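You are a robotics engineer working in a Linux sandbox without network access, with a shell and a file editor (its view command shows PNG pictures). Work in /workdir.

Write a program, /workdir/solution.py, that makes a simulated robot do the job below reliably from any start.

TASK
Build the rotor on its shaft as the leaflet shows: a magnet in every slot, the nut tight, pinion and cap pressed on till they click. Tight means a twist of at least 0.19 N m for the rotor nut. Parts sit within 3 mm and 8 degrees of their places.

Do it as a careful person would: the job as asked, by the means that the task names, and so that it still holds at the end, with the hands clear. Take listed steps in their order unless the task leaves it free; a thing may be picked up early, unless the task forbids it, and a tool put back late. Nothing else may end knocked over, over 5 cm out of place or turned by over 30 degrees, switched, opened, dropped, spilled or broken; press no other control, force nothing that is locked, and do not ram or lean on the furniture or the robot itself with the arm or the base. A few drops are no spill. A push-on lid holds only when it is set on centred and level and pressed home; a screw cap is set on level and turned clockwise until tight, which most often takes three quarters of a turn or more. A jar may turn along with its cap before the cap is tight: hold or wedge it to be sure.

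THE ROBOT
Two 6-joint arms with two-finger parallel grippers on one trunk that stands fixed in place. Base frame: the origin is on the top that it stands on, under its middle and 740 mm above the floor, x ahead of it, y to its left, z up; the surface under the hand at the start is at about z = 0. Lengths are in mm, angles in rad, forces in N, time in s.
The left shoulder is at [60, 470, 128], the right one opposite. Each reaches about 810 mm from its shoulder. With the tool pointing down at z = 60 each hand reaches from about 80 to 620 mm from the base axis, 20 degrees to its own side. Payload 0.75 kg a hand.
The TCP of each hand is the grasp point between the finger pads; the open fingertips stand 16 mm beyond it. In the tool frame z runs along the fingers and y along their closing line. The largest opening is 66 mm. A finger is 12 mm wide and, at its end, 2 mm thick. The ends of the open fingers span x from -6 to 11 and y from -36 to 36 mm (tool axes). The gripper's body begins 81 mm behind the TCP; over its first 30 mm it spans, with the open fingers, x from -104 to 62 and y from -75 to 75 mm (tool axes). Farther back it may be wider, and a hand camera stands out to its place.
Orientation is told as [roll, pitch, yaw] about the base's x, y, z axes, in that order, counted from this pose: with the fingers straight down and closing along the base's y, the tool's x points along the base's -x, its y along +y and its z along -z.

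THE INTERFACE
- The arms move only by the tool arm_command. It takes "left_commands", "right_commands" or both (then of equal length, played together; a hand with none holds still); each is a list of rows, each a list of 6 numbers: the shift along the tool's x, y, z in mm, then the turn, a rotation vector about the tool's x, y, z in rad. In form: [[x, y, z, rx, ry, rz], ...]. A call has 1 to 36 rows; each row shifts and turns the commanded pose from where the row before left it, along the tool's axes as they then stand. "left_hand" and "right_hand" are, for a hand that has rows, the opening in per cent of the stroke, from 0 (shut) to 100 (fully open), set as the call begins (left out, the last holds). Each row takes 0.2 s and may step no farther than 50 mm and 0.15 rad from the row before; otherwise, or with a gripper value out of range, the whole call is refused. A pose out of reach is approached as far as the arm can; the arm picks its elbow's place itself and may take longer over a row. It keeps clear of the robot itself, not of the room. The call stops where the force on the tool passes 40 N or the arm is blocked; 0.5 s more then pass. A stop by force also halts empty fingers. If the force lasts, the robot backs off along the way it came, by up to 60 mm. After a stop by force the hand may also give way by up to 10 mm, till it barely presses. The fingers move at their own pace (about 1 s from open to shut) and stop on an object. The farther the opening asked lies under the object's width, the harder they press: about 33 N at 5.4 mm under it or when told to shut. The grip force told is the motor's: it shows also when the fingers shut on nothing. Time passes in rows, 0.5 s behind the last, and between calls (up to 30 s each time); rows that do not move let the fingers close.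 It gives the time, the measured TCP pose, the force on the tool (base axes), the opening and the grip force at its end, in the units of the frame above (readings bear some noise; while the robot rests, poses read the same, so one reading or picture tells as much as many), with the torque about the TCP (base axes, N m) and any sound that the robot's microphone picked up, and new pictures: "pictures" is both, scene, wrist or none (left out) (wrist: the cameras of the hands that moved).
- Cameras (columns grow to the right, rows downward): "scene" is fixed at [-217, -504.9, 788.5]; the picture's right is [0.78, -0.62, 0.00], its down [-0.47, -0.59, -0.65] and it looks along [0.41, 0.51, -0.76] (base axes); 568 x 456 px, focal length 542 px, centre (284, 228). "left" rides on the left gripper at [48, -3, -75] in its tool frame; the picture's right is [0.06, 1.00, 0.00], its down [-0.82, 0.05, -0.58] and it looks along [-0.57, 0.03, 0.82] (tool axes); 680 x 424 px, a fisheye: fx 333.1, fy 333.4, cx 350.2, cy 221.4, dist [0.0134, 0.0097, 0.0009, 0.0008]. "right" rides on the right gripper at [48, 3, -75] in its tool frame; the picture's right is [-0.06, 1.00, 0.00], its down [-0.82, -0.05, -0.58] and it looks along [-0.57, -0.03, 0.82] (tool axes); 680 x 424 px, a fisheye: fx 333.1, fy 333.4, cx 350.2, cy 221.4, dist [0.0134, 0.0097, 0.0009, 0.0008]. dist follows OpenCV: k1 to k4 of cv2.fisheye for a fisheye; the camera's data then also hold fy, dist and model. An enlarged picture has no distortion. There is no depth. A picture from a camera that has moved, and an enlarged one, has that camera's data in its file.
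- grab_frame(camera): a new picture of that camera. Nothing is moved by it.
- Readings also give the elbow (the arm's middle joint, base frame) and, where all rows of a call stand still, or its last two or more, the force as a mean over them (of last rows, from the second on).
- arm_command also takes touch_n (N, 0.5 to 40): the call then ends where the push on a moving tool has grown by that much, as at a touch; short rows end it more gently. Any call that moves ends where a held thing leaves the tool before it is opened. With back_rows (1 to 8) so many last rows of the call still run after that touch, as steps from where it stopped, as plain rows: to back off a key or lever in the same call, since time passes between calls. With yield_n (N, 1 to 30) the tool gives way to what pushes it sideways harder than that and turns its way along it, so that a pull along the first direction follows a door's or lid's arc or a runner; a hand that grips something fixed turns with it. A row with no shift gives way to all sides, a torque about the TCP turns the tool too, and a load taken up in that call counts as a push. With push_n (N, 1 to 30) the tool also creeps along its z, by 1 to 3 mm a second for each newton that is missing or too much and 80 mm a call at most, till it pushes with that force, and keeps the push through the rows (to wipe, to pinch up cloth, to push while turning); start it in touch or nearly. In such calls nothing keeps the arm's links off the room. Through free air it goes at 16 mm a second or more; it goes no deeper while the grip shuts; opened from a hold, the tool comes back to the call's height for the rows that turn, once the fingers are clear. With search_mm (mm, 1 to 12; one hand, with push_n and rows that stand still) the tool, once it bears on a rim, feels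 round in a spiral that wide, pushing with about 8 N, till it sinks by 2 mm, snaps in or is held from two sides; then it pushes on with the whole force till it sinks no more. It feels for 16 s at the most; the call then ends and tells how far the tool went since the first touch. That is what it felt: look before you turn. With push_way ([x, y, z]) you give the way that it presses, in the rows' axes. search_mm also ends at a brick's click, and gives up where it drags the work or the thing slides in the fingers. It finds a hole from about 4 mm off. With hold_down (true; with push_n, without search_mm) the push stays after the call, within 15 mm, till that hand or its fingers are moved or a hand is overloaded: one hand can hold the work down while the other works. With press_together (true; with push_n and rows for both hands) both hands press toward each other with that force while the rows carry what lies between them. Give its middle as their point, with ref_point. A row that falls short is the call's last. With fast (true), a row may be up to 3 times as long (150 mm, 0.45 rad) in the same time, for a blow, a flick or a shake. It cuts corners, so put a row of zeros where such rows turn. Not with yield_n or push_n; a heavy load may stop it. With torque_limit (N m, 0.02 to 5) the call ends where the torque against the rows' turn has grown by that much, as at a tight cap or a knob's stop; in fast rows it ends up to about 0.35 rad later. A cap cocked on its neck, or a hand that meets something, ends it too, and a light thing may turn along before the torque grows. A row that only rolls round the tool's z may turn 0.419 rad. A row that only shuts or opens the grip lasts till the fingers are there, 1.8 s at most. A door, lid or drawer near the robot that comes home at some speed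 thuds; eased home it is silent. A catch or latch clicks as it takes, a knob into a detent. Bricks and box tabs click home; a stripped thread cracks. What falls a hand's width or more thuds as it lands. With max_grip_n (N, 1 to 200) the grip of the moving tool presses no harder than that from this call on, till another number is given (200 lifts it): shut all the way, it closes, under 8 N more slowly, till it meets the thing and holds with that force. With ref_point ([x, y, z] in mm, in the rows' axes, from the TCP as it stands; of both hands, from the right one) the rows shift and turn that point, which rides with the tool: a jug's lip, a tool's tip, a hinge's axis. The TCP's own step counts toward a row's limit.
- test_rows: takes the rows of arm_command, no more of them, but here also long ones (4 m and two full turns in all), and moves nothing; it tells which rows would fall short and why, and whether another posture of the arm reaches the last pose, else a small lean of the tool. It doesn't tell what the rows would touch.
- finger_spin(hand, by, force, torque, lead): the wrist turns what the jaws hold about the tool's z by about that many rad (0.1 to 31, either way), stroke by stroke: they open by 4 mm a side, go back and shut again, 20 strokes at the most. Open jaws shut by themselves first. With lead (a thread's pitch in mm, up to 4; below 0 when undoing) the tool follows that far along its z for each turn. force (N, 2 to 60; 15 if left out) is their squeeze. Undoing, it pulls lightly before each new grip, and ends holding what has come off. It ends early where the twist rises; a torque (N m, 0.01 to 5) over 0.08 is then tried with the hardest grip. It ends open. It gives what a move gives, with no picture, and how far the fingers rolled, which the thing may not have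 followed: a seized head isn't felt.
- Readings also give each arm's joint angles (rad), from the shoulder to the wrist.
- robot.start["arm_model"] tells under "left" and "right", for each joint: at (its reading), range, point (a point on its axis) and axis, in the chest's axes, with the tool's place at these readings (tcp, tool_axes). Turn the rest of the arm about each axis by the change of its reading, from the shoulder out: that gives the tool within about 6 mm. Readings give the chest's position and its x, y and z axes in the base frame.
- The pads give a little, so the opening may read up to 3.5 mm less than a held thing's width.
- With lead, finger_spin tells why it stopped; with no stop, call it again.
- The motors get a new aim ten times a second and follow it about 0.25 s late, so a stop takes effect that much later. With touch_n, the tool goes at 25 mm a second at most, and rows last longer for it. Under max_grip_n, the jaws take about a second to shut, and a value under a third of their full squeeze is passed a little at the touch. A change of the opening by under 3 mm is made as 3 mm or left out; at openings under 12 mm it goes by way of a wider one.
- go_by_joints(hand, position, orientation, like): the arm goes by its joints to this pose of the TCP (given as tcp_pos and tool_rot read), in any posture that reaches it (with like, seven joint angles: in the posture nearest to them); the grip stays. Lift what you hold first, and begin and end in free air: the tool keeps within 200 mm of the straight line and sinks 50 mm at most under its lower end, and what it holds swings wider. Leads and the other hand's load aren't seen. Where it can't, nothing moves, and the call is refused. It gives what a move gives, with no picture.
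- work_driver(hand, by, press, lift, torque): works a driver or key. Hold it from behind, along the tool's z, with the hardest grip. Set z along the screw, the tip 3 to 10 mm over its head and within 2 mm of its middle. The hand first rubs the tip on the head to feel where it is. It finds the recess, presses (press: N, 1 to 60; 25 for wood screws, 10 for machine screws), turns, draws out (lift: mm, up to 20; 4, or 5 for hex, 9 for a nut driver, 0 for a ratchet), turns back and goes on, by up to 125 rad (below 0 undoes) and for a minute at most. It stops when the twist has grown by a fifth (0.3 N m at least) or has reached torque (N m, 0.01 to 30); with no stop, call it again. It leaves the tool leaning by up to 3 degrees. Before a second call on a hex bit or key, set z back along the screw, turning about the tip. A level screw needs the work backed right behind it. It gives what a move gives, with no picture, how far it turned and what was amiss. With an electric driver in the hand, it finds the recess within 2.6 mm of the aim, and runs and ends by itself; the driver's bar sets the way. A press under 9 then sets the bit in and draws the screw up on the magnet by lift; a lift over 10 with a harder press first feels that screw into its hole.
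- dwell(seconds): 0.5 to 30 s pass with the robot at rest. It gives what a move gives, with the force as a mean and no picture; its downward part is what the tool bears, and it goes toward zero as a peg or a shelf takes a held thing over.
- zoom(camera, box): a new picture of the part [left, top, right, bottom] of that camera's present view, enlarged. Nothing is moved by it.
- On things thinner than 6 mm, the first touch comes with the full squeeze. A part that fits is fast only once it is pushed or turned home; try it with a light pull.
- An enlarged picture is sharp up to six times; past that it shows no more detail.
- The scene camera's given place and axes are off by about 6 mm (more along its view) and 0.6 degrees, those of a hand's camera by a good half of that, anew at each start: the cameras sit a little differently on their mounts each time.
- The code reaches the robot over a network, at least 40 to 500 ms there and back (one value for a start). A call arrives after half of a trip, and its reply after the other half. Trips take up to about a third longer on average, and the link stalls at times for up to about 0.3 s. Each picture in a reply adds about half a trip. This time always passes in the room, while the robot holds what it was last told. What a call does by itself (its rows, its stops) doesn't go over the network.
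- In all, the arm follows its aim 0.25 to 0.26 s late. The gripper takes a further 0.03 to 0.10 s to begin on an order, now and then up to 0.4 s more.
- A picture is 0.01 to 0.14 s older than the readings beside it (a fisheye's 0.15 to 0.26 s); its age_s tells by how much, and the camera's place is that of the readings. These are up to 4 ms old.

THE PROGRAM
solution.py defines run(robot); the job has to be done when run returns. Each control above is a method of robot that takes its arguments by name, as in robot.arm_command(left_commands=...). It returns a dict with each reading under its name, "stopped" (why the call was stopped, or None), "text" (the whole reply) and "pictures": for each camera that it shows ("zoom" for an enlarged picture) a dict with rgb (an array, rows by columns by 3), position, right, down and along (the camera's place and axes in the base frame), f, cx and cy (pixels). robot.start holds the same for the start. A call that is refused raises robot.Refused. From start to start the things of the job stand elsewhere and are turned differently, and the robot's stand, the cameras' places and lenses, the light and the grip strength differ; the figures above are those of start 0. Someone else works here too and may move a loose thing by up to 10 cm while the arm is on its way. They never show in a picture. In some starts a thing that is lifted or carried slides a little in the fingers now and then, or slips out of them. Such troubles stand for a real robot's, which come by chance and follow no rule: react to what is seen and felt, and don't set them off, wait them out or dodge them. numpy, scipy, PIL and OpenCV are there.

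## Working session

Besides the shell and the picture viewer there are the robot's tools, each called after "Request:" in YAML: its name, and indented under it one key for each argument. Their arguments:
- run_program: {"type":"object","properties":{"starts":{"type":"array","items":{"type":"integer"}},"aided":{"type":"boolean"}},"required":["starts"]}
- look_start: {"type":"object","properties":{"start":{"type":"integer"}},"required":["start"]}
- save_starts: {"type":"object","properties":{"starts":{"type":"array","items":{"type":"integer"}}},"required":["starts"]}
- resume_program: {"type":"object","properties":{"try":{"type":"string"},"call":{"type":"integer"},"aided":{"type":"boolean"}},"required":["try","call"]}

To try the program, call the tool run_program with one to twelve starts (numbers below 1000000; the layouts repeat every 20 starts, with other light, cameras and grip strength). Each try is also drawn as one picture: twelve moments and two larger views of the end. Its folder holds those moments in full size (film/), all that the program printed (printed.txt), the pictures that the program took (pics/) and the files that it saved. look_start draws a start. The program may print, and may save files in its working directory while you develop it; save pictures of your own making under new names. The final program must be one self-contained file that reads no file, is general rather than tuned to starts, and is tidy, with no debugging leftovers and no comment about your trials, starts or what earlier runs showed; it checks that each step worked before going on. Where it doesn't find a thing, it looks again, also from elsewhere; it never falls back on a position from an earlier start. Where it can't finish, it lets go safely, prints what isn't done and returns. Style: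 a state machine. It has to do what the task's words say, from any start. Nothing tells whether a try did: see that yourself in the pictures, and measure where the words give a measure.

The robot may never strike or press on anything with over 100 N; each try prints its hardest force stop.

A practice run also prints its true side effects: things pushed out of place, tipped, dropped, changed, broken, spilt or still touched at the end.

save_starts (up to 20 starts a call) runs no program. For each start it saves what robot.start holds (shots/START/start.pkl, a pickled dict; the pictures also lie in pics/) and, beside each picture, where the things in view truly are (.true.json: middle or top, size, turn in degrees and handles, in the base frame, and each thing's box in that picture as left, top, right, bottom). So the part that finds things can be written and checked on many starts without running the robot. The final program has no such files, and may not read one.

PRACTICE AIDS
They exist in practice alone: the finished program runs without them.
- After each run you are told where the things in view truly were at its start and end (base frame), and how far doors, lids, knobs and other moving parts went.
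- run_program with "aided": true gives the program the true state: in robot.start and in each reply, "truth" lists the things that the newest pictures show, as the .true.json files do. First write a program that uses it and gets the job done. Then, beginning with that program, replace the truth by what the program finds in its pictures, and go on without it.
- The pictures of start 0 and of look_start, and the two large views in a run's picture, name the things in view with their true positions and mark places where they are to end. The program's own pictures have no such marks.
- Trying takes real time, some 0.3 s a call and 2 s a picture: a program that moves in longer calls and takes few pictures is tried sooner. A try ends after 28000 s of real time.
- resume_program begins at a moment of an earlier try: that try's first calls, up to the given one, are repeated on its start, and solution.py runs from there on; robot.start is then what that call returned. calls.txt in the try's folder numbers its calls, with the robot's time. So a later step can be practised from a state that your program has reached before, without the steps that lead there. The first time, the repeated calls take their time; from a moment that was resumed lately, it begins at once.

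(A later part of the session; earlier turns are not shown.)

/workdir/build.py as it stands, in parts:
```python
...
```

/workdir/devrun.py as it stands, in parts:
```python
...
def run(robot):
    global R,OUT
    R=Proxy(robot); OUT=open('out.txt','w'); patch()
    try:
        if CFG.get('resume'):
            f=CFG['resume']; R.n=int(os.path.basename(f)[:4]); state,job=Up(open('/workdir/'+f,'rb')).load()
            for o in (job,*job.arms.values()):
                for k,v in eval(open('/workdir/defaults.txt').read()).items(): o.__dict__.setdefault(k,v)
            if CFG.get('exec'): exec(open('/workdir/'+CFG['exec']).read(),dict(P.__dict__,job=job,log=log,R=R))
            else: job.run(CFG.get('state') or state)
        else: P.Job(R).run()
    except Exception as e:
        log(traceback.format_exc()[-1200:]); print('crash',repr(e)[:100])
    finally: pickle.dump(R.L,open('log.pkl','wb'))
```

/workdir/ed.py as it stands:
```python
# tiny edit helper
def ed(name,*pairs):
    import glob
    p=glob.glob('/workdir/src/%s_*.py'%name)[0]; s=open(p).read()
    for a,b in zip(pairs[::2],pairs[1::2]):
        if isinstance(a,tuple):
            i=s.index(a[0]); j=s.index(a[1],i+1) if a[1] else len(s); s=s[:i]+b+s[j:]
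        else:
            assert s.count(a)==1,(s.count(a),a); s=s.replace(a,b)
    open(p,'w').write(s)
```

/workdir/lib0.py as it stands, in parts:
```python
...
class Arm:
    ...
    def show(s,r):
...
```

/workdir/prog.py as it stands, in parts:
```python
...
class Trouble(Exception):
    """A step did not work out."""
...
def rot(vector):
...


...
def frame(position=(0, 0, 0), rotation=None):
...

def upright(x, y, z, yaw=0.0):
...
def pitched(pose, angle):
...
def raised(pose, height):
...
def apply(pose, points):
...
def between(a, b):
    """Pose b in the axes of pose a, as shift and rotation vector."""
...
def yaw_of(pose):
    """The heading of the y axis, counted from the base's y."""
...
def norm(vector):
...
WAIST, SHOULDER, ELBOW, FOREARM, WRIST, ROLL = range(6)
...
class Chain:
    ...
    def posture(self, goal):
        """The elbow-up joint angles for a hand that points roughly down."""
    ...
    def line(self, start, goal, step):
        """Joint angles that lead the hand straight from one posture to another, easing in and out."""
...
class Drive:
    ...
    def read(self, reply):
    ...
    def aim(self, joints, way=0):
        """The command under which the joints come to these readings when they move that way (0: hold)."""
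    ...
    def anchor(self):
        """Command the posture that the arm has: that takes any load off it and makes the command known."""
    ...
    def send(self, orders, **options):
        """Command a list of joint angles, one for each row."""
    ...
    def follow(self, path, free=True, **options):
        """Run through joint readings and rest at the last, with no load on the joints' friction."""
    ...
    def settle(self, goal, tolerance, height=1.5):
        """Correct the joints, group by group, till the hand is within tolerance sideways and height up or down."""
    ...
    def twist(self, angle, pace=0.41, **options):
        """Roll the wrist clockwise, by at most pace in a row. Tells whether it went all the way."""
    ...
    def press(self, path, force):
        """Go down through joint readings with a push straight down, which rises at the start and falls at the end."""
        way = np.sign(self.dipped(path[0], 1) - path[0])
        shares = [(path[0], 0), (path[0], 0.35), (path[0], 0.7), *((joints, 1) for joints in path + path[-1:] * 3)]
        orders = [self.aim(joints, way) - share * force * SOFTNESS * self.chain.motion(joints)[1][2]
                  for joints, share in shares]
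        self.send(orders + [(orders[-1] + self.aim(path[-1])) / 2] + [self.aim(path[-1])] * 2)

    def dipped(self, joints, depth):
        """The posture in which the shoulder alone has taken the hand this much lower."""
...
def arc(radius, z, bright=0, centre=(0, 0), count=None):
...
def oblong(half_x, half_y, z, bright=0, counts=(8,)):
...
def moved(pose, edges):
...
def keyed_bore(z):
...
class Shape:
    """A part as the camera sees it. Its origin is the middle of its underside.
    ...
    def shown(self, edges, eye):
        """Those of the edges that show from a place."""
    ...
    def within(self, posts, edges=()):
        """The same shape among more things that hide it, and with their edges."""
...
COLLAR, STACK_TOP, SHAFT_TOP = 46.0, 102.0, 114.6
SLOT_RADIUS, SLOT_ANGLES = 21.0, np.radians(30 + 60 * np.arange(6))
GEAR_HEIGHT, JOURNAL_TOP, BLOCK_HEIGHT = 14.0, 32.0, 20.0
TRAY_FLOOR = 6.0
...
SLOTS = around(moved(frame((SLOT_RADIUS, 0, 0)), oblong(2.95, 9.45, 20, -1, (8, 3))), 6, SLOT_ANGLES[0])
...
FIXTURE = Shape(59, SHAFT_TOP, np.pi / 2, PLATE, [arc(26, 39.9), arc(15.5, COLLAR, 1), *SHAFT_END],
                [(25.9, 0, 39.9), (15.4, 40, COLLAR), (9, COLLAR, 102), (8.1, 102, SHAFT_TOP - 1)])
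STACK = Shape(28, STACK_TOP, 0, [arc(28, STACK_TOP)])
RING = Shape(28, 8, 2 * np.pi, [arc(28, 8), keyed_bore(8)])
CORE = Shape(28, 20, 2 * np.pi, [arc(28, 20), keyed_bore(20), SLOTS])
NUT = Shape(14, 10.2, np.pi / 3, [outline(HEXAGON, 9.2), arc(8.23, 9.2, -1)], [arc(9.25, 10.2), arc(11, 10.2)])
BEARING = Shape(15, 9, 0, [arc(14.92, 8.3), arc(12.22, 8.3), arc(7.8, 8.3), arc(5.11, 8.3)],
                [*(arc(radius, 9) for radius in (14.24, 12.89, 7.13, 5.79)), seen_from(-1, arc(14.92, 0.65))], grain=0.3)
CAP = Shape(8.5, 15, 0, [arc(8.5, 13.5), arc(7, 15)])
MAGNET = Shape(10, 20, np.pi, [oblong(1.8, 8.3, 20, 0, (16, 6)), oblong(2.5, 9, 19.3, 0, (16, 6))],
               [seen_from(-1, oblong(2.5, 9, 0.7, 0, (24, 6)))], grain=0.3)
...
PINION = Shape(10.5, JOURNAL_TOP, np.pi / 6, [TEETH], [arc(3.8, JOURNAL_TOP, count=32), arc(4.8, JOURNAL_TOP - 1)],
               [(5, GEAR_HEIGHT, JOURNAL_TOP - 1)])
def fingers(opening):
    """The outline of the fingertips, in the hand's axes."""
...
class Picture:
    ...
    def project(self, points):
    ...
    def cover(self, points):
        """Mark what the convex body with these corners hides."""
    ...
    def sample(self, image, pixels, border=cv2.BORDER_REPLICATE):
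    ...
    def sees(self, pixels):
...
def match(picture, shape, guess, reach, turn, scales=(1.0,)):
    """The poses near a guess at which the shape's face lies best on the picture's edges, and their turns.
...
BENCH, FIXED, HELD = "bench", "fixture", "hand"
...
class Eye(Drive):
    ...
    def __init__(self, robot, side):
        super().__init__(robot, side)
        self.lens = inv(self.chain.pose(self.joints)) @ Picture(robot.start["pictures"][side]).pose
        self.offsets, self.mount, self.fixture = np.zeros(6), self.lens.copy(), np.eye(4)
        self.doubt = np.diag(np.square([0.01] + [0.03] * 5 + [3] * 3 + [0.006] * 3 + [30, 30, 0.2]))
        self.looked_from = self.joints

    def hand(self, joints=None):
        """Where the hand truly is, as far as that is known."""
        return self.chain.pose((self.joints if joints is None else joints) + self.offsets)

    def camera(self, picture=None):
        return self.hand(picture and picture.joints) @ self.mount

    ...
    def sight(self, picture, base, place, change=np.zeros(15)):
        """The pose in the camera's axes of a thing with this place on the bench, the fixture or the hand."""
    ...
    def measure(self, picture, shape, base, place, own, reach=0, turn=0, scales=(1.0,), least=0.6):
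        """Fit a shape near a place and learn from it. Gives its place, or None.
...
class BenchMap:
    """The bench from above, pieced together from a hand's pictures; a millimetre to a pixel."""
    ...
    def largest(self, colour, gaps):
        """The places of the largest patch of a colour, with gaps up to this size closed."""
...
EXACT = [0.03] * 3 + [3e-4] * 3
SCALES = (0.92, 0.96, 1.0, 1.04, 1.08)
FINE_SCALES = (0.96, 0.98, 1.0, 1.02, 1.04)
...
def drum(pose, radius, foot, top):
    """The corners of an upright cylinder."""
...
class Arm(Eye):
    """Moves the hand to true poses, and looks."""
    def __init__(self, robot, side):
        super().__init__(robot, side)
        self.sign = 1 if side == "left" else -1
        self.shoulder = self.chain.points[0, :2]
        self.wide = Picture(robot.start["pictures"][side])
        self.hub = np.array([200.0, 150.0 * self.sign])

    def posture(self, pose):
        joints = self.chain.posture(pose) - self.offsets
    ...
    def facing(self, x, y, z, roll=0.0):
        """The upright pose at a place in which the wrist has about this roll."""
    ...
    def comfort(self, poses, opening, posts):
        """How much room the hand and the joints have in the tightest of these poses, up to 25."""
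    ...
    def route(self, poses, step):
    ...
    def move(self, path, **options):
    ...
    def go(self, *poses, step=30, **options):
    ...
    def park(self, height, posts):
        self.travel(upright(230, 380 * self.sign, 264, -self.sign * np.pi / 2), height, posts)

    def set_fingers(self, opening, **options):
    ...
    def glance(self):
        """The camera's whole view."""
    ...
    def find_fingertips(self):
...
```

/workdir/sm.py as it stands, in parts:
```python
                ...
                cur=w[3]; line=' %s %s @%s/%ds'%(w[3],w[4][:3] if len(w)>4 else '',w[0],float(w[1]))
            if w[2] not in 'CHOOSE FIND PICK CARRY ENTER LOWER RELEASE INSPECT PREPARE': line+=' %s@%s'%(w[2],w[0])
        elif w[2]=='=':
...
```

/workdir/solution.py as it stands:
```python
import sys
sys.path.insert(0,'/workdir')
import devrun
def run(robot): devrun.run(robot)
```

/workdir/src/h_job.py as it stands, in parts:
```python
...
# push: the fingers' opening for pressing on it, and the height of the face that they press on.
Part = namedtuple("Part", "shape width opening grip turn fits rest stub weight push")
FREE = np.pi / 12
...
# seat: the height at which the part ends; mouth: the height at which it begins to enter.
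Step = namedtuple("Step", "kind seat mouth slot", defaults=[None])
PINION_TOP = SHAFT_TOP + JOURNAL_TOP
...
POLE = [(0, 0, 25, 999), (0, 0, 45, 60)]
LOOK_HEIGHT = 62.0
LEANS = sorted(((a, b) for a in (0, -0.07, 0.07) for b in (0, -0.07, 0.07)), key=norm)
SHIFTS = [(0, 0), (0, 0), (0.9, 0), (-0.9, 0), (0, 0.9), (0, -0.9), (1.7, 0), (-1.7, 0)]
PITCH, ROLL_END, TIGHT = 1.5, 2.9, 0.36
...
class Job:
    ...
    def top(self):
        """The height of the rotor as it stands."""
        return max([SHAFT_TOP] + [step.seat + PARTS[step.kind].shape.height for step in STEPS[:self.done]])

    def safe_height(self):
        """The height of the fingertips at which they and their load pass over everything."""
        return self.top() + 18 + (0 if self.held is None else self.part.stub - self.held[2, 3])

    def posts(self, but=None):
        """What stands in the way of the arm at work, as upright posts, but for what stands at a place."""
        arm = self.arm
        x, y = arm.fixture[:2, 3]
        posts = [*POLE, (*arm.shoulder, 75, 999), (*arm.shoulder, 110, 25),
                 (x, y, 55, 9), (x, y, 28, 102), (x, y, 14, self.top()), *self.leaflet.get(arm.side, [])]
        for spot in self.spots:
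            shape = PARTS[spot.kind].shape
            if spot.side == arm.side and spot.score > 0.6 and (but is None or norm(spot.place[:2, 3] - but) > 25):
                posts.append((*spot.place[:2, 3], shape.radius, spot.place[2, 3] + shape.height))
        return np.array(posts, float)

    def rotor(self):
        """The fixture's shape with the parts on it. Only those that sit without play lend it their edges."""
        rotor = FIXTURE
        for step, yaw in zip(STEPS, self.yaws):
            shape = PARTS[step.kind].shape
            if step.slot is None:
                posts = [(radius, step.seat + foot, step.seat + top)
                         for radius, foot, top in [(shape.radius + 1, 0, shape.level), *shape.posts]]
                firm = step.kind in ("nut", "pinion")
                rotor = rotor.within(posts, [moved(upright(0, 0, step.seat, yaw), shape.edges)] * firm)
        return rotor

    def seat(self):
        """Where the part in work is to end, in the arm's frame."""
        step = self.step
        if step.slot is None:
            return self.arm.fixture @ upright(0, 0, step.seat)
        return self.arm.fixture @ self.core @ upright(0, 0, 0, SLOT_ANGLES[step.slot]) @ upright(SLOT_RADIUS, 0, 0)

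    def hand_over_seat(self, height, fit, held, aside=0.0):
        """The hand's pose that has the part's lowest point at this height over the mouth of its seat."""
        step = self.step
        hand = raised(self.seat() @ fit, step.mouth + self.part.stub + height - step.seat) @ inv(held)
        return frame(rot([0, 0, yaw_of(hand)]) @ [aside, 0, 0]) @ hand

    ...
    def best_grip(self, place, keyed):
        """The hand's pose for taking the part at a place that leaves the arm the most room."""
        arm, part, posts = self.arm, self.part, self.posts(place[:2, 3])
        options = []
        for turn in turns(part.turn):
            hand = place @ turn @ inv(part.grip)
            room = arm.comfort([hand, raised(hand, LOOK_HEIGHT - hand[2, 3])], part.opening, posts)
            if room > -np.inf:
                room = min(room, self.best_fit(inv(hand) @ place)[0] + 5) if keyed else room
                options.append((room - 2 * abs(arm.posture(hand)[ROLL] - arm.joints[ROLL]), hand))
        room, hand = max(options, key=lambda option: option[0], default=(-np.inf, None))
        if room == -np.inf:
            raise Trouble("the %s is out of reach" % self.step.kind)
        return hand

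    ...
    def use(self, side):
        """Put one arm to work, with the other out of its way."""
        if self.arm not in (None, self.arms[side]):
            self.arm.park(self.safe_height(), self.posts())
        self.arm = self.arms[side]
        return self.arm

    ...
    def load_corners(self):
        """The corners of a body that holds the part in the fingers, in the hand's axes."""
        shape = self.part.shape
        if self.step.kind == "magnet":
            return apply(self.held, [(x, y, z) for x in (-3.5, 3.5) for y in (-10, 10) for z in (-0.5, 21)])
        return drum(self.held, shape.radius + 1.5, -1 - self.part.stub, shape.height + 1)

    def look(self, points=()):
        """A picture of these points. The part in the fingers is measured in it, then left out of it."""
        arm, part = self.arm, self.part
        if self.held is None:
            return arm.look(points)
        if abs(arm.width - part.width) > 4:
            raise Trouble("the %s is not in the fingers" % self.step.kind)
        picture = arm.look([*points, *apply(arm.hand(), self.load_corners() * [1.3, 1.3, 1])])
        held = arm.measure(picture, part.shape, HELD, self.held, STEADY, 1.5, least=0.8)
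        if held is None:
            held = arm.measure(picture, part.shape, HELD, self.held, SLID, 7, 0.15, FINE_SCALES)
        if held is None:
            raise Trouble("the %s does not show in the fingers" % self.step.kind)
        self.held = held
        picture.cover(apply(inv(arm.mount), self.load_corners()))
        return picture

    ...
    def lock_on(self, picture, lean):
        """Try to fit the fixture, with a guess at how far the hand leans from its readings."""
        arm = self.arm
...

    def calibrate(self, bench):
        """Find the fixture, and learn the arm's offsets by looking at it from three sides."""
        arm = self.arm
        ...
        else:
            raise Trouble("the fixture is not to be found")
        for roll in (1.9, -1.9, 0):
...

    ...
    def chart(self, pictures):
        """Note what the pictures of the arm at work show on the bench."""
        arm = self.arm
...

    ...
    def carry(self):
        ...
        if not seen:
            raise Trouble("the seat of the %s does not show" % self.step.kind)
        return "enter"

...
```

```bash
cd /workdir && python3 - <<'EOF'
from ed import ed
ed('e','''        bases = {BENCH: np.eye(4), FIXED: self.fixture @ upright(*change[12:14], 0, change[14]), HELD: hand}
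''','''        bases = {BENCH: np.eye(4), FIXED: slid(self.fixture, *change[12:]), HELD: hand}
''','self.fixture = self.fixture @ upright(*change[12:14], 0, change[14])','self.fixture = slid(self.fixture, *change[12:])')
ed('a','def inv(pose)','''def slid(pose, x, y, yaw):
    """A pose shifted along the base's axes and turned about its own z."""
    return frame((x, y, 0)) @ pose @ upright(0, 0, 0, yaw)


def inv(pose)''','from collections import namedtuple','from collections import Counter, namedtuple')
ed('c','BLOCK = Shape','MAGNET_TOP = Shape(10, 20, np.pi, [oblong(1.8, 8.3, 20, 0, (14, 8))], grain=0.3)\nBLOCK = Shape',
'SLOTS = around','KEY = np.vstack([stroke((10, y, 50), (10, y, 98), count=10) for y in (-1, 1)])\nSLOTS = around')
ed('g','def finish(self, picture):','def unfingered(self, picture):','else self.finish(picture)','else self.unfingered(picture)','self.finish(self.develop','self.unfingered(self.develop')
EOF
cat > src/h_work.py <<'EOF'


# ---------------------------------------------------------------- the parts and their order

# grip: the part's pose in the hand; turn: the angle between equally good grips; fits: the same for its seat;
# rest: the height at which it is laid out; stub: how far it reaches below its origin; weight: its load in N;
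# push: the fingers' opening for pressing on it, and the height of the face that they press on.
Part = namedtuple("Part", "shape width opening grip turn fits rest stub weight push")
FREE, KEYED = np.pi / 12, 2 * np.pi
PARTS = {
    "ring": Part(RING, 56, 66, upright(-3, 0, -1.5), FREE, KEYED, 0, 0, 2.0, (30, 8)),
    "core": Part(CORE, 56, 66, upright(-3, 0, -6), FREE, KEYED, 0, 0, 3.4, (26, 20)),
    "magnet": Part(MAGNET, 18, 28, upright(-2.5, 0, -13), np.pi, np.pi, TRAY_FLOOR, 0, 0, (6, 20)),
    "nut": Part(NUT, 24, 40, upright(0, 0, -2.7), np.pi / 3, FREE, 0, 0, 0, None),
    "pinion": Part(PINION, 20.6, 36, upright(-3, 0, -3, np.pi / 12), np.pi / 6, FREE, BLOCK_HEIGHT, 12, 0, (13.5, 14)),
    "bearing": Part(BEARING, 30, 44, pitched(np.eye(4), 0.25) @ upright(-3, 0, -2.5), FREE, FREE, 0, 0, 0, (20, 9)),
    "cap": Part(CAP, 17, 32, upright(-3, 0, -6), FREE, FREE, 0, 0, 0, (0, 15)),
}
CLICKING = ("pinion", "cap")

# seat: the height at which the part ends; mouth: the height at which it begins to enter.
Step = namedtuple("Step", "kind seat mouth slot", defaults=[None])
PINION_TOP = SHAFT_TOP + JOURNAL_TOP
STEPS = [Step("ring", COLLAR, SHAFT_TOP),
         Step("core", 54, SHAFT_TOP), *(Step("magnet", 54, 74, slot) for slot in range(6)),
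         Step("core", 74, SHAFT_TOP), *(Step("magnet", 74, 94, slot) for slot in range(6)),
         Step("ring", 94, SHAFT_TOP), Step("nut", STACK_TOP, SHAFT_TOP), Step("pinion", SHAFT_TOP, SHAFT_TOP),
         Step("bearing", SHAFT_TOP + GEAR_HEIGHT - 0.3, PINION_TOP), Step("cap", PINION_TOP - 9.2, PINION_TOP)]


# ---------------------------------------------------------------- what is known of the work

Spot = namedtuple("Spot", "kind side place score pocket", defaults=[None])
POCKETS = [upright(x, y, TRAY_FLOOR) for y in (33, -33) for x in range(-90, 91, 36)]
POLE = [(0, 0, 25, 999), (0, 0, 45, 60)]
LOOK_HEIGHT = 62.0
LEANS = sorted(((a, b) for a in (0, -0.07, 0.07) for b in (0, -0.07, 0.07)), key=norm)
STEADY, SLID = [0.5, 0.2, 0.3, 0.003, 0.003, 0.02], [2.5, 0.3, 2.5, 0.02, 0.08, 0.06]


def turns(angle):
    return [upright(0, 0, 0, yaw) for yaw in np.arange(0, 2 * np.pi - 0.01, angle)]


class Work:
    """Keeps track of the parts on the bench, in the hand and on the shaft, and measures them."""

    def __init__(self, robot):
        self.robot = robot
        self.arms = {side: Arm(robot, side) for side in ("right", "left")}
        self.arm = self.spot = self.held = self.core = self.tray = None
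        self.spots, self.duds, self.emptied, self.leaflet = [], [], set(), {}
        self.yaws = []

    @property
    def done(self):
        return len(self.yaws)

    @property
    def step(self):
        return STEPS[self.done]

    @property
    def part(self):
        return PARTS[self.step.kind]

    def top(self):
        """The height of the rotor as it stands."""
        return max([SHAFT_TOP] + [step.seat + PARTS[step.kind].shape.height for step in STEPS[:self.done]])

    def safe_height(self):
        """The height of the fingertips at which they and their load pass over everything."""
        return self.top() + 18 + (0 if self.held is None else self.part.stub - self.held[2, 3])

    def posts(self, but=None):
        """What stands in the way of the arm at work, as upright posts, but for what stands at a place."""
        arm = self.arm
        x, y = arm.fixture[:2, 3]
        posts = [*POLE, (*arm.shoulder, 75, 999), (*arm.shoulder, 110, 25),
                 (x, y, 55, 9), (x, y, 28, STACK_TOP), (x, y, 14, self.top()), *self.leaflet.get(arm.side, [])]
        for spot in self.spots:
            shape = PARTS[spot.kind].shape
            if spot.side == arm.side and spot.score > 0.6 and (but is None or norm(spot.place[:2, 3] - but) > 25):
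                posts.append((*spot.place[:2, 3], shape.radius, spot.place[2, 3] + shape.height))
        return np.array(posts, float)

    def rotor(self):
        """The fixture's shape with the parts on it. Only those that sit without play lend it their edges."""
        rotor = FIXTURE
        for step, yaw in zip(STEPS, self.yaws):
            shape = PARTS[step.kind].shape
            if step.slot is None:
                posts = [(radius, step.seat + foot, step.seat + top)
                         for radius, foot, top in [(shape.radius + 1, 0, shape.level), *shape.posts]]
                firm = step.kind in ("nut", "pinion")
                rotor = rotor.within(posts, [moved(upright(0, 0, step.seat, yaw), shape.edges)] * firm)
        return rotor

    def seat(self):
        """Where the part in work is to end, in the arm's frame."""
        step = self.step
        if step.slot is None:
            return self.arm.fixture @ upright(0, 0, step.seat)
        return self.arm.fixture @ self.core @ upright(0, 0, 0, SLOT_ANGLES[step.slot]) @ upright(SLOT_RADIUS, 0, 0)

    def load(self):
        """The corners of a body that holds the part in the fingers, in the hand's axes."""
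        shape = self.part.shape
        if self.step.kind == "magnet":
            return apply(self.held, [(x, y, z) for x in (-3.5, 3.5) for y in (-10, 10) for z in (-0.5, 21)])
        return drum(self.held, shape.radius + 1.5, -1 - self.part.stub, shape.height + 1)

    def gripping(self):
        return abs(self.arm.width - self.part.width) < 3.5

    # ------------------------------------------------------------ choosing poses

    def hand_over_seat(self, height, fit, held, aside=0.0):
        """The hand's pose that has the part's lowest point at this height over the mouth of its seat."""
        step = self.step
        hand = raised(self.seat() @ fit, step.mouth + self.part.stub + height - step.seat) @ inv(held)
        return frame(rot([0, 0, yaw_of(hand)]) @ [aside, 0, 0]) @ hand

    def best_fit(self, held):
        """The room that the best turn of the part on its seat leaves the arm, and that turn."""
        arm, part, posts = self.arm, self.part, np.array(POLE, float)
        aside = 0 if self.step.kind == "magnet" else part.shape.radius + 8
        options = []
        for fit in turns(part.fits):
            poses = [self.hand_over_seat(16, fit, held, way) for way in (0, aside)]
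            room = arm.comfort(poses, part.width, posts)
            if self.step.kind == "magnet":
                room -= 22 * (apply(inv(poses[0]), arm.fixture[:3, 3])[0] < 0)
            elif room > -np.inf:
                room -= abs(arm.posture(poses[0])[ROLL])
            options.append((room, fit))
        return max(options, key=lambda option: option[0])

    def best_grip(self, place, keyed):
        """The hand's pose for taking the part at a place that leaves the arm the most room."""
        arm, part, posts = self.arm, self.part, self.posts(place[:2, 3])
        options = []
        for turn in turns(part.turn):
            hand = place @ turn @ inv(part.grip)
            room = arm.comfort([hand, hovering(hand, place, part)], part.opening, posts)
            if room > -np.inf:
                room = min(room, self.best_fit(inv(hand) @ place)[0] + 5) if keyed else room
                options.append((room - 2 * abs(arm.posture(hand)[ROLL] - arm.joints[ROLL]), hand))
        room, hand = max(options, key=lambda option: option[0], default=(-np.inf, None))
        if room == -np.inf:
            raise Trouble("the %s is out of reach" % self.step.kind)
        return hand

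    def use(self, side):
        """Put one arm to work, with the other out of its way."""
        if self.arm not in (None, self.arms[side]):
            self.arm.park(self.safe_height(), self.posts())
        self.arm = self.arms[side]
        return self.arm

    def travel(self, goal, **options):
        self.arm.travel(goal, self.safe_height(), self.posts(), **options)

    # ------------------------------------------------------------ looking at the rotor

    def look(self, points=()):
        """A picture of these points. The part in the fingers is measured in it, then left out of it."""
        arm, part = self.arm, self.part
        if self.held is None:
            return arm.look(points)
        if not self.gripping():
            raise Trouble("the %s is not in the fingers" % self.step.kind)
        picture = arm.look([*points, *apply(arm.hand(), self.load() * [1.3, 1.3, 1])])
        held = arm.measure(picture, part.shape, HELD, self.held, STEADY, 1.5, least=0.8)
        for tilt in (0, 0.2, -0.2, 0.4, -0.4):
            if held is None:
                guess = frame((-3, 0, 4)) @ pitched(np.eye(4), tilt) @ frame((3, 0, -4)) @ self.held
                held = arm.measure(picture, part.shape, HELD, guess, SLID, 7, 0.15, SCALES, 0.7)
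        if held is None:
            raise Trouble("the %s does not show in the fingers" % self.step.kind)
        self.held = held
        picture.cover(apply(inv(arm.mount), self.load()))
        return picture

    def look_at_fixture(self, reach=4.0):
        """Measure the fixture. Gives the picture, or None if it does not show."""
        arm, wide = self.arm, reach > 10
        picture = self.look([*drum(arm.fixture, 60, 0, 0), *drum(arm.fixture, 16, STACK_TOP, self.top())])
        found = arm.measure(picture, self.rotor(), FIXED, np.eye(4), EXACT, reach, 0.1 * wide,
                            SCALES if wide else (1.0,), 0.5)
        return None if found is None else picture

    def look_at_core(self):
        """Measure the top core with its empty slots. Gives the picture, or None if it does not show."""
        arm = self.arm
        picture = self.look(drum(arm.fixture @ self.core, 32, 20, 20))
        shape = Shape(28, 20, 0, [arc(28, 20), SLOTS[len(SLOTS) // 6 * self.step.slot:]], [keyed_bore(20)],
                      [(9, 0, SHAFT_TOP - self.core[2, 3])])
        core = arm.measure(picture, shape, FIXED, self.core, [0.2, 0.2, 0.1, 0.002, 0.002, 0.02], 4)
        if core is None:
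            return None
        self.core = upright(*core[:2, 3], self.core[2, 3], yaw_of(core))
        return picture

    def look_at_seat(self):
        if not (self.look_at_core() if self.step.kind == "magnet" else self.look_at_fixture()):
            raise Trouble("the seat of the %s does not show" % self.step.kind)

    def look_at_fitted(self, proud):
        """The place on the fixture of the part in work, sought about so far above its seat, or None."""
        arm, step, part = self.arm, self.step, self.part
        guess = raised(self.seat(), proud)
        picture = arm.look(drum(guess, part.shape.radius + 8, 0, part.shape.height))
        if step.kind == "magnet":
            return arm.measure(picture, MAGNET_TOP, FIXED, inv(arm.fixture) @ guess, [0.4, 0.4, 2, 0.02, 0.02, 0.03],
                               2.5, 0, SCALES, 0.72)
        shape = part.shape.within([(8.1, 0, SHAFT_TOP - guess[2, 3])] * (step.mouth == SHAFT_TOP))
        return arm.measure(picture, shape, FIXED, inv(arm.fixture) @ guess, [0.3, 0.3, 3, 0.015, 0.015, 0.1],
                           4, 0.1 if part.fits == KEYED else np.pi, SCALES, 0.7)

    # ------------------------------------------------------------ looking over the bench

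    def lock_on(self, picture, lean):
        """Try to fit the fixture, with a guess at how far the hand leans from its readings."""
        arm = self.arm
        arm.offsets[[FOREARM, WRIST]] = lean
        found, _ = match(picture, FIXTURE, arm.sight(picture, FIXED, np.eye(4)), 30, 1, SCALES[::2])[0]
        found = arm.camera(picture) @ found
        arm.fixture = upright(*found[:2, 3], 0, yaw_of(found))
        return arm.measure(picture, FIXTURE, FIXED, np.eye(4), EXACT, 15, 0.1, SCALES, 0.7) is not None

    def calibrate(self, bench):
        """Find the fixture, and learn the arm's offsets by looking at it from three sides."""
        arm = self.arm
        for spot, _ in bench.find("fixture", [(arm.shoulder, 130), ((0, 0), 80)], 0.25):
            toward = (spot - arm.shoulder) / norm(spot - arm.shoulder)
            arm.fixture = upright(*spot, 0, np.pi)
            self.travel(arm.facing(*(spot - 50 * toward), 160))
            pictures = [arm.look(drum(arm.fixture, 85, 0, 60))]
            if any(self.lock_on(pictures[0], lean) for lean in LEANS):
                break
        else:
            raise Trouble("the fixture is not to be found")
        for roll in (1.9, -1.9, 0):
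            self.travel(arm.facing(*(arm.fixture[:2, 3] - 15 * toward), SHAFT_TOP + 25, roll))
            pictures.append(self.look_at_fixture(15))
        if None in pictures:
            raise Trouble("the fixture does not show from all sides")
        arm.fixture = arm.fixture @ min(turns(np.pi / 2), key=lambda turn: self.key_brightness(pictures, turn))

    def key_brightness(self, pictures, turn):
        """How bright the pictures are where the black key would be if the fixture had this turn."""
        values = []
        for picture in pictures:
            pose = self.arm.sight(picture, FIXED, turn)
            pixels = picture.project(apply(pose, FIXTURE.shown(KEY, inv(pose)[:3, 3])[:, :3]))[None]
            if pixels.size:
                values += picture.sample(picture.smooth, pixels)[picture.sees(pixels)].max(1).tolist()
        return np.median(values) if values else np.inf

    def scan(self, x=170):
        """Pictures of the arm's side of the bench, taken along a line."""
        arm, pictures = self.arm, []
        for y, pitch in ((310, 0.25), (200, 0.25), (90, 0.25), (90, 0)):
            self.travel(pitched(upright(x, y * arm.sign, 224, -arm.sign * np.pi / 2), pitch), opening=66)
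            pictures.append(arm.glance())
        return pictures

    def chart(self, pictures):
        """Note what the pictures of the arm at work show on the bench."""
        arm = self.arm
        bench = BenchMap(arm, pictures)
        skip = [(arm.shoulder, 120), ((0, 0), 60), (arm.fixture[:2, 3], 55), ((200, -600 * arm.sign), 540)]
        self.spots = [spot for spot in self.spots if spot.side != arm.side]
        for kind in ("ring", "core", "nut", "pinion", "bearing", "cap"):
            for place, score in bench.find("block" if kind == "pinion" else kind, skip):
                self.spots.append(Spot(kind, arm.side, upright(*place, PARTS[kind].rest), score))
        tray = bench.tray()
        if tray is not None and tray[1, 3] * arm.sign > 0:
            if self.tray is not None and tray[:3, 0] @ self.tray[:3, 0] < 0:
                tray = tray @ upright(0, 0, 0, np.pi)
            self.tray = tray
            self.spots += [Spot("magnet", arm.side, tray @ pocket, 1.0, number)
                           for number, pocket in enumerate(POCKETS) if number not in self.emptied]
        pale = bench.largest("pale", 25)
        self.leaflet[arm.side] = [(x, y, 8, 135) for x, y in np.unique(np.round(pale / 16) * 16, axis=0)]

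    def promise(self, spot):
        """How likely a spot is to hold the part in work. Each vain look at it counts against it."""
        vain = sum(norm(dud - spot.place[:2, 3]) < 15 for dud in self.duds)
        own_side = spot.place[1, 3] * self.arms[spot.side].sign > 0
        return (spot.kind == self.step.kind) * (spot.score + 0.2 * own_side) * 0.4 ** vain


def hovering(hand, place, part):
    """The pose above a grip from which the hand looks at the part."""
    return raised(hand, LOOK_HEIGHT + max(place[2, 3] - part.rest, 0) - hand[2, 3])
EOF
cat > src/i_job.py <<'EOF'


# ---------------------------------------------------------------- the job

SHIFTS = [(0, 0), (0, 0), (0, 0), (0.8, 0), (-0.8, 0), (0, 0.8), (0, -0.8), (1.5, 0), (-1.5, 0)]
FORCES = (12, 18, 25, 34, 34)
KEY_TOP = 101.0
PITCH, ROLL_END, TIGHT = 1.5, 2.9, 0.36
# How often each of these may come up in one step.
PATIENCE = {"trouble": 12, "survey": 8, "miss": 2 * len(SHIFTS), "press": len(FORCES) + 2, "stroke": 20}


class Job(Work):
    """The state machine. Each state is a method that gives the name of the next."""

    def __init__(self, robot):
        super().__init__(robot)
        self.ready = []
        self.tries = Counter()
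        self.fit = self.place = None
        self.at_seat, self.proud, self.reason = False, 0.0, ""

    def run(self, state="prepare"):
        while state:
            try:
                state = getattr(self, state)()
            except (Trouble, self.robot.Refused) as trouble:
                self.reason = str(trouble)
                self.tries["trouble"] += 1
                worn_out = any(self.tries[what] > limit for what, limit in PATIENCE.items())
                state = {"give_up": "finish", "finish": None}.get(state, "give_up" if worn_out else "recover")
        if self.done < len(STEPS):
            print("Not done (%s): %s" % (self.reason, ", ".join(step.kind for step in STEPS[self.done:])))

    def count(self, what, complaint):
        """Count one more try of a kind. Gives the number of those before it."""
        self.tries[what] += 1
        if self.tries[what] > PATIENCE[what]:
            raise Trouble(complaint % self.step.kind)
        return self.tries[what] - 1

    def regrip_nut(self):
        """Let go of the nut, roll back and take it by its flats."""
        arm, part = self.arm, self.part
        arm.anchor()
        arm.set_fingers(part.opening)
        arm.twist(arm.joints[ROLL] - ROLL_END + part.turn / 2)
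        picture = arm.look(drum(arm.fixture, 32, STACK_TOP, SHAFT_TOP))
        arm.measure(picture, STACK, FIXED, np.eye(4), [0.3, 0.3, 0.1, 0.002, 0.002, 0.01], 4, 0, FINE_SCALES)
        nut = self.look_at_fitted(self.proud)
        if nut is None:
            raise Trouble("the nut does not show on the shaft")
        self.proud = nut[2, 3] - self.step.seat
        hand = arm.fixture @ upright(0, 0, nut[2, 3], yaw_of(nut)) @ inv(part.grip)
        hand = hand @ upright(0, 0, 0, part.turn * round(yaw_of(inv(hand) @ arm.hand()) / part.turn))
        if arm.hand()[2, 3] > hand[2, 3] + 6:
            arm.go(raised(hand, arm.hand()[2, 3] - hand[2, 3]), hand, step=8)
        arm.settle(arm.posture(hand), 0.7, 0.8)
        arm.set_fingers(0)
        if not self.gripping():
            raise Trouble("the fingers missed the nut")

    # ------------------------------------------------------------ states

    def prepare(self):
        """Get each arm to know its fingertips, the fixture and its side of the bench."""
        if self.arm is None:
            for arm in self.arms.values():
                arm.go(arm.parking, opening=66)
        for side in self.arms:
            if side not in self.ready:
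                arm = self.use(side)
                arm.forget()
                if not arm.find_fingertips():
                    arm.go(arm.parking @ frame((25 * self.tries["trouble"] % 110 + 25, 0, 0)))
                    raise Trouble("the fingertips do not show")
                pictures = self.scan(LINES[self.tries["trouble"] % len(LINES)])
                self.calibrate(BenchMap(arm, pictures))
                self.chart(pictures)
                self.ready.append(side)
        self.tries.clear()
        return "choose"

    def choose(self):
        """Choose the likeliest place of the next part."""
        if self.done == len(STEPS):
            return "finish"
        self.at_seat = False
        spot = max(self.spots, key=self.promise, default=None)
        if spot is None or self.promise(spot) < 0.15:
            return "survey"
        self.spot = spot
        self.spots = [other for other in self.spots if other is not spot]
        self.use(spot.side).clicks = 0
        if self.step.slot == 0:
            self.core = upright(0, 0, self.step.seat)
        return "find"

    def survey(self):
        """Look over the bench again: by turns with each arm, and from other places each time."""
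        before = self.count("survey", "no %s is to be found")
        sides = sorted(self.arms, key=lambda side: self.spot is not None and side != self.spot.side)
        self.use(sides[before // 2 % 2])
        self.chart(self.scan(LINES[(before % 2 + before // 4 * 2) % len(LINES)]))
        return "choose"

    def find(self):
        """Look at the part from above, till the hand stands as it will take it."""
        arm, part, place = self.arm, self.part, self.spot.place
        self.duds.append(place[:2, 3])
        self.travel(hovering(self.best_grip(place, False), place, part), opening=part.opening)
        reach, turn = (12, 0.15) if self.step.kind == "magnet" else (18, np.pi)
        shape = part.shape.within([(20, 0, 8)] * (self.step.kind == "magnet"))
        for _ in range(3):
            picture = arm.look(drum(place, part.shape.radius + reach, 0, part.shape.height))
            place = arm.measure(picture, shape, BENCH, place, [reach, reach, 0.4, 0.003, 0.003, 0.2],
                                reach, turn, FINE_SCALES)
            if place is None:
                return "survey"
            place = upright(*place[:2, 3], part.rest, yaw_of(place))
            hover = hovering(self.best_grip(place, part.fits == KEYED), place, part)
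            step = between(arm.hand(), hover)
            if norm(step[:2]) < 10 and norm(step[3:]) < 0.35:
                break
            if norm(step[3:]) < 0.6:
                arm.go(hover)
            else:
                self.travel(hover)
            reach, turn = 6, 0.1
        self.place = place
        self.duds.pop()
        self.spots = [spot for spot in self.spots if norm(spot.place[:2, 3] - place[:2, 3]) > 20]
        return "pick"

    def pick(self):
        """Take the part and see how it lies in the fingers."""
        arm, part, place = self.arm, self.part, self.place
        hand = self.best_grip(place, part.fits == KEYED)
        arm.go(raised(hand, part.shape.height + part.grip[2, 3] + 8), hand, step=12)
        arm.settle(arm.posture(hand), 0.7, 1.0)
        arm.set_fingers(0)
        if not self.gripping():
            raise Trouble("the fingers missed the %s" % self.step.kind)
        self.held = inv(arm.hand()) @ place
        self.held[1, 3] = 0
        arm.weight = part.weight
        arm.go(raised(arm.hand(), 25), step=8)
        self.look()
        self.emptied.add(self.spot.pocket)
        return "carry"

    def carry(self):
        """Bring the part next to its seat and look at both."""
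        self.fit = self.best_fit(self.held)[1]
        if self.step.kind == "magnet":
            self.travel(self.hand_over_seat(18, self.fit, self.held))
        else:
            self.travel(self.hand_over_seat(14, self.fit, self.held, self.part.shape.radius + 8))
        self.look_at_seat()
        return "enter"

    def enter(self):
        """Line the part up over its seat and dip it in."""
        arm, kind = self.arm, self.step.kind
        shift = frame((*SHIFTS[self.tries["miss"] % len(SHIFTS)], 0))
        goal = self.hand_over_seat(0, self.fit, self.held) @ shift
        for _ in range(3):
            hover = arm.dipped(arm.posture(goal), -16 if kind == "magnet" else -6)
            if norm(arm.hand(hover)[:3, 3] - arm.hand()[:3, 3]) > 4:
                arm.move(arm.chain.line(arm.joints, hover, 10))
            arm.settle(hover, 0.35, 2.5)
            self.look_at_seat()
            goal = self.hand_over_seat(0, self.fit, self.held) @ shift
            gap = arm.hand()[2, 3] - goal[2, 3]
            self.miss = between(goal, arm.hand(arm.dipped(arm.joints, gap)))[:2]
            if np.abs(self.miss).max() < 0.6:
                break
        self.at_seat, self.proud = True, 0.0
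        arm.move([arm.dipped(arm.joints, depth) for depth in (gap / 2, gap - 1, gap + 2, gap + 5, gap + 9)], free=False)
        self.sunk = goal[2, 3] - arm.hand()[2, 3]
        if self.sunk > (0.6 if kind == "bearing" else 3.5):
            return "lower"
        arm.move([arm.dipped(arm.joints, -gap - 2)], free=False)
        self.count("miss", "the %s does not enter")
        return "enter" if kind == "magnet" else "carry"

    def lower(self):
        """Slide the part down as far as the fingers can take it, and make sure that it came along."""
        arm, step, part = self.arm, self.step, self.part
        seated = self.hand_over_seat(step.seat - step.mouth - part.stub, self.fit, self.held)
        if part.fits == KEYED:
            for yaw in (0, 0.04, -0.04, 0.08, -0.08):
                goal = raised(seated, KEY_TOP - 7 - step.seat) @ upright(0, 0, 0, yaw)
                arm.go(goal, step=6, free=False)
                if arm.hand()[2, 3] < goal[2, 3] + 3:
                    break
                arm.go(raised(goal, 9), step=6, free=False)
            else:
                raise Trouble("the %s does not pass the key" % step.kind)
            if step.seat < KEY_TOP - 8:
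                arm.go(seated @ upright(0, 0, 0, yaw), step=6, free=False)
        elif step.kind == "magnet":
            arm.go(raised(seated, step.mouth + 2 - seated[2, 3]), step=6, free=False)
        elif step.kind == "bearing":
            arm.press(arm.route([seated], 2), 8)
        elif step.kind != "nut":
            arm.go(seated, step=4, free=False)
        self.look()
        self.proud = (arm.hand() @ self.held)[2, 3] - step.seat
        self.short = self.proud
        if self.proud > step.mouth + part.stub - step.seat - 2:
            self.count("miss", "the %s does not enter")
            raise Trouble("the %s has not gone in" % step.kind)
        self.held, arm.weight = None, 0.0
        if step.kind == "nut":
            return "screw"
        arm.set_fingers(part.opening)
        self.proud *= step.kind != "magnet"
        return "inspect"

    def screw(self):
        """Turn the nut by one stroke, the last of its way slowly, till it resists."""
        arm = self.arm
        if self.count("stroke", "the %s does not get tight"):
            self.regrip_nut()
        stroke = arm.joints[ROLL] + ROLL_END
        quick = np.clip((self.proud - 0.8) * 2 * np.pi / PITCH, 0, stroke)
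        if arm.twist(quick, torque_limit=0.3) and arm.twist(stroke - quick, 0.06, torque_limit=0.2):
            return "screw"
        return "tighten" if "torque grew" in arm.text and self.proud < 2.5 else "screw"

    def tighten(self):
        """Twist the seated nut in small steps, till it has borne the full torque."""
        arm, torques = self.arm, []
        while len(torques) < 14 and np.sum(np.greater(torques, TIGHT)) < 2 and arm.twist(0.015):
            torques.append(arm.torque)
        self.note = torques
        if np.sum(np.greater(torques, TIGHT - 0.06)) < 2 or not self.gripping():
            return "screw"
        arm.anchor()
        arm.set_fingers(self.part.opening)
        self.tries["tight"], self.proud = 1, 0.0
        return "inspect"

    def inspect(self):
        """See how the part sits, and say what it still needs."""
        arm, step = self.arm, self.step
        view = upright(*self.seat()[:2, 3], step.seat + self.proud + self.part.shape.height + 15, yaw_of(arm.hand()))
        rise = max(view[2, 3] - arm.hand()[2, 3], 0)
        arm.go(raised(arm.hand(), rise), step=10)
        place = self.look_at_fitted(self.proud)
        for shift, proud in ((6, 0), (0, self.proud), (10, (step.mouth - step.seat) / 2), (3, step.mouth - step.seat)):
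            if place is None:
                arm.go(raised(view, max(self.top() + 8 - view[2, 3], proud)) @ frame((shift, 0, 0)), step=10)
                place = self.look_at_fitted(proud)
        if place is None or place[2, 3] < step.seat - 3:
            self.at_seat = False
            raise Trouble("the %s is not on its seat" % step.kind)
        self.proud = place[2, 3] - step.seat
        self.check = between(inv(arm.fixture) @ self.seat(), place)
        if step.kind == "nut" and (self.proud > 1.5 or not self.tries["tight"]):
            self.tries["stroke"] += 1
            return "screw"
        unheard = step.kind in CLICKING and not arm.clicks and self.tries["press"] < len(FORCES)
        if unheard or self.proud > (1.6 if step.kind == "magnet" else 1.0):
            return "press"
        self.yaws.append(yaw_of(place))
        self.tries.clear()
        self.duds.clear()
        return "choose"

    def press(self):
        """Press on the part with the fingertips, harder each time."""
        arm = self.arm
        force = FORCES[min(self.count("press", "the %s does not go home"), len(FORCES) - 1)]
        opening, height = self.part.push
        home = upright(*self.seat()[:2, 3], self.step.seat + height, yaw_of(arm.hand())) @ frame((3.3, 0, 0))
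        over = raised(home, max(self.proud, 0) + 4)
        clear = raised(home, max(self.top() + 6 - home[2, 3], self.proud + self.part.shape.height - height + 8))
        arm.go(clear, step=10, opening=opening)
        arm.settle(arm.posture(clear), 0.6, 2)
        arm.go(over, step=6)
        arm.settle(arm.posture(over), 0.6, 2)
        path = arm.route([home], 2)
        arm.move(path[:2], free=False)
        arm.press(path[1:], force)
        self.proud = 0.0
        return "inspect"

    def recover(self):
        """Take the load off the arm, get clear, and go on from where the part now is."""
        arm = self.arm
        if arm is None:
            return "prepare"
        arm.anchor()
        if len(self.ready) < len(self.arms):
            return "prepare"
        if self.done == len(STEPS):
            return "finish"
        if self.held is not None and self.gripping():
            arm.go(raised(arm.hand(), max(self.safe_height() - arm.hand()[2, 3], 5)), step=8, free=False)
            return "carry"
        self.held, arm.weight = None, 0.0
        if arm.width < self.part.opening - 3:
            arm.set_fingers(self.part.opening)
        return "inspect" if self.at_seat else "survey"

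    def give_up(self):
        """Put down what is in the fingers, where it came from."""
        arm = self.arm
        arm.anchor()
        if self.held is not None and self.gripping():
            hand = self.place @ inv(self.held)
            self.travel(raised(hand, 30))
            arm.follow(arm.route([hand], 4), free=False, touch_n=15)
        self.held, arm.weight = None, 0.0
        arm.set_fingers(self.part.opening)
        return "finish"

    def finish(self):
        """Get the hand clear."""
        self.arm.park(self.safe_height(), self.posts())


def run(robot):
    Job(robot).run()
EOF
rm src/h_job.py
python3 - <<'EOF'
from ed import ed
ed('h','LOOK_HEIGHT = 62.0\n','LOOK_HEIGHT = 62.0\nLINES = (170, 240, 130, 205)\n','def scan(self, x=170)','def scan(self, x)')
ed('g','''150.0 * self.sign])
''','''150.0 * self.sign])
        self.parking = upright(230, 380 * self.sign, 264, -self.sign * np.pi / 2)
''','self.travel(upright(230, 380 * self.sign, 264, -self.sign * np.pi / 2), height, posts)','self.travel(self.parking, height, posts)')
ed('e',('        self.offsets, self.mount, self.fixture = np','    def hand('),'''        self.looked_from = self.joints
        self.forget()

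    def forget(self):
        self.offsets, self.mount, self.fixture = np.zeros(6), self.lens.copy(), np.eye(4)
        self.doubt = np.diag(np.square([0.01] + [0.03] * 5 + [3] * 3 + [0.006] * 3 + [30, 30, 0.2]))

''')
ed('b','''        self.send(orders + [(orders[-1] + self.aim(path[-1])) / 2] + [self.aim(path[-1])] * 2)
''','''        self.send(orders + [(orders[-1] + self.aim(path[-1])) / 2] + [self.aim(path[-1])] * 2)
        self.anchor()
''')
open('defaults.txt','w').write("{}")
s=open('sm.py').read()
s=s.replace("'CHOOSE FIND PICK CARRY ENTER LOWER RELEASE INSPECT PREPARE'","'CHOOSE FIND PICK CARRY ENTER LOWER SCREW TIGHTEN INSPECT PREPARE'")
open('sm.py','w').write(s)
EOF
python3 build.py && python3 -c "import prog; print(prog.STATES)"
```

```text
['prepare', 'choose', 'survey', 'find', 'pick', 'carry', 'enter', 'lower', 'screw', 'tighten', 'inspect', 'press', 'recover', 'give_up', 'finish']
```

Request:
run_program:
  starts: [31,32,33]

```text
start 31: the program ran to its end; ended at 1366 s after 639 calls; force stops 2, the hardest at 40 N; side effects: none; picture: runs/031_start31/film.png
truly, at the start (base frame, mm): brass end ring middle [42.0, 151.0, 4.0], turned -131.0 degrees; brass end ring middle [102.0, 290.0, 4.0], turned 132.0 degrees; slotted rotor core middle [181.0, 186.0, 10.0], turned 170.0 degrees; slotted rotor core middle [227.0, 340.0, 10.0], turned 172.0 degrees; rotor magnet middle [74.0, -94.0, 16.0], turned -99.0 degrees; rotor magnet middle [68.0, -130.0, 16.0], turned -99.0 degrees; rotor magnet middle [63.0, -166.0, 16.0], turned -99.0 degrees; rotor magnet middle [57.0, -201.0, 16.0], turned -99.0 degrees; rotor magnet middle [52.0, -237.0, 16.0], turned -99.0 degrees; rotor magnet middle [46.0, -272.0, 16.0],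 turned -99.0 degrees; rotor magnet middle [139.0, -104.0, 16.0], turned -99.0 degrees; rotor magnet middle [133.0, -140.0, 16.0], turned -99.0 degrees; rotor magnet middle [128.0, -176.0, 16.0], turned -99.0 degrees; rotor magnet middle [122.0, -211.0, 16.0], turned -99.0 degrees; rotor magnet middle [117.0, -247.0, 16.0], turned -99.0 degrees; rotor magnet middle [112.0, -282.0, 16.0], turned -99.0 degrees
truly, at the end (base frame, mm): brass end ring middle [200.0, 40.0, 98.0], turned 177.0 degrees; brass end ring middle [200.0, 40.0, 50.0], turned 178.0 degrees; slotted rotor core middle [200.0, 40.0, 64.0], turned 177.0 degrees; slotted rotor core middle [200.0, 40.0, 84.0], turned 178.0 degrees; pinion bearing middle [200.0, 40.0, 133.0], turned -128.0 degrees; rotor nut middle [200.0, 40.0, 107.0], turned 34.0 degrees; sun pinion middle [200.0, 40.0, 124.0], turned -179.0 degrees; retaining cap middle [200.0, 40.0, 145.0], turned 138.0 degrees; magnet comb middle [92.0, -188.0, 6.0], turned -99.0 degrees; pinion block middle [269.0, -109.0, 10.0], turned -102.0 degrees

start 32: the program ran to its end; ended at 1472 s after 770 calls; force stops 0; side effects: none; picture: runs/031_start32/film.png
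truly, at the start (base frame, mm): brass end ring middle [25.0, 187.0, 4.0], turned -143.0 degrees; brass end ring middle [117.0, 228.0, 4.0], turned -173.0 degrees; slotted rotor core middle [202.0, 158.0, 10.0], turned 162.0 degrees; slotted rotor core middle [259.0, 329.0, 10.0], turned -168.0 degrees; rotor magnet middle [109.0, -117.0, 16.0], turned -117.0 degrees; rotor magnet middle [93.0, -150.0, 16.0], turned -117.0 degrees; rotor magnet middle [76.0, -182.0, 16.0], turned -117.0 degrees; rotor magnet middle [60.0, -214.0, 16.0], turned -117.0 degrees; rotor magnet middle [43.0, -246.0, 16.0], turned -117.0 degrees; rotor magnet middle [27.0, -278.0, 16.0], turned -117.0 degrees; rotor magnet middle [168.0, -148.0, 16.0], turned -117.0 degrees; rotor magnet middle [151.0, -180.0, 16.0], turned -117.0 degrees; rotor magnet middle [135.0, -212.0, 16.0], turned -117.0 degrees; rotor magnet middle [119.0, -244.0, 16.0], turned -117.0 degrees; rotor magnet middle [102.0, -276.0, 16.0], turned -117.0 degrees; rotor magnet middle [86.0, -308.0, 16.0], turned -117.0 degrees
truly, at the end (base frame, mm): brass end ring middle [200.0, 40.0, 98.0], turned 179.0 degrees; brass end ring middle [200.0, 40.0, 50.0], turned 179.0 degrees; slotted rotor core middle [200.0, 40.0, 84.0], turned -178.0 degrees; slotted rotor core middle [200.0, 40.0, 64.0], turned -178.0 degrees; pinion bearing middle [201.0, 40.0, 146.0], turned -89.0 degrees; rotor nut middle [200.0, 40.0, 107.0], turned 158.0 degrees; sun pinion middle [200.0, 40.0, 124.0], turned -118.0 degrees; retaining cap middle [254.0, -202.0, 8.0], turned -67.0 degrees; magnet comb middle [97.0, -212.0, 6.0], turned -117.0 degrees; pinion block middle [246.0, -116.0, 10.0], turned -88.0 degrees
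Not done (no bearing is to be found): bearing, cap

start 33: the program ran to its end; ended at 1228 s after 575 calls; force stops 0; side effects: none; picture: runs/031_start33/film.png
truly, at the start (base frame, mm): brass end ring middle [99.0, 15.0, 4.0], turned -171.0 degrees; brass end ring middle [54.0, 104.0, 4.0], turned 154.0 degrees; slotted rotor core middle [199.0, 91.0, 10.0], turned 134.0 degrees; slotted rotor core middle [198.0, 213.0, 10.0], turned -169.0 degrees; rotor magnet middle [2.0, -152.0, 16.0], turned -66.0 degrees; rotor magnet middle [17.0, -185.0, 16.0], turned -66.0 degrees; rotor magnet middle [32.0, -218.0, 16.0], turned -66.0 degrees; rotor magnet middle [47.0, -250.0, 16.0], turned -66.0 degrees; rotor magnet middle [62.0, -283.0, 16.0], turned -66.0 degrees; rotor magnet middle [77.0, -316.0, 16.0], turned -66.0 degrees; rotor magnet middle [63.0, -125.0, 16.0], turned -66.0 degrees; rotor magnet middle [77.0, -157.0, 16.0], turned -66.0 degrees; rotor magnet middle [92.0, -190.0, 16.0], turned -66.0 degrees; rotor magnet middle [107.0, -223.0, 16.0], turned -66.0 degrees; rotor magnet middle [122.0, -256.0, 16.0], turned -66.0 degrees; rotor magnet middle [137.0, -289.0, 16.0], turned -66.0 degrees
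truly, at the end (base frame, mm): brass end ring middle [99.0, 15.0, 4.0], turned -171.0 degrees; brass end ring middle [200.0, -60.0, 50.0], turned 180.0 degrees; slotted rotor core middle [200.0, -60.0, 64.0], turned 180.0 degrees; slotted rotor core middle [200.0, -60.0, 84.0], turned -179.0 degrees; rotor magnet middle [78.0, -316.0, 16.0], turned -65.0 degrees; rotor magnet middle [200.0, -39.0, 84.0], turned -89.0 degrees; rotor magnet middle [218.0, -49.0, 84.0], turned 31.0 degrees; rotor magnet middle [219.0, -70.0, 84.0], turned -29.0 degrees; rotor magnet middle [182.0, -71.0, 84.0], turned -149.0 degrees; pinion bearing middle [300.0, 196.0, 5.0], turned -67.0 degrees; rotor nut middle [267.0, 11.0, 5.0], turned -93.0 degrees; sun pinion middle [247.0, -168.0, 30.0], turned -112.0 degrees; retaining cap middle [285.0, -255.0, 8.0], turned -57.0 degrees; pinion block middle [247.0, -168.0, 10.0], turned -112.0 degrees; magnet comb middle [70.0, -220.0, 6.0], turned -65.0 degrees; rotor shaft middle [200.0, -60.0, 63.0], turned 180.0 degrees
Not done (no magnet is to be found): magnet, ring, nut, pinion, bearing, cap
```

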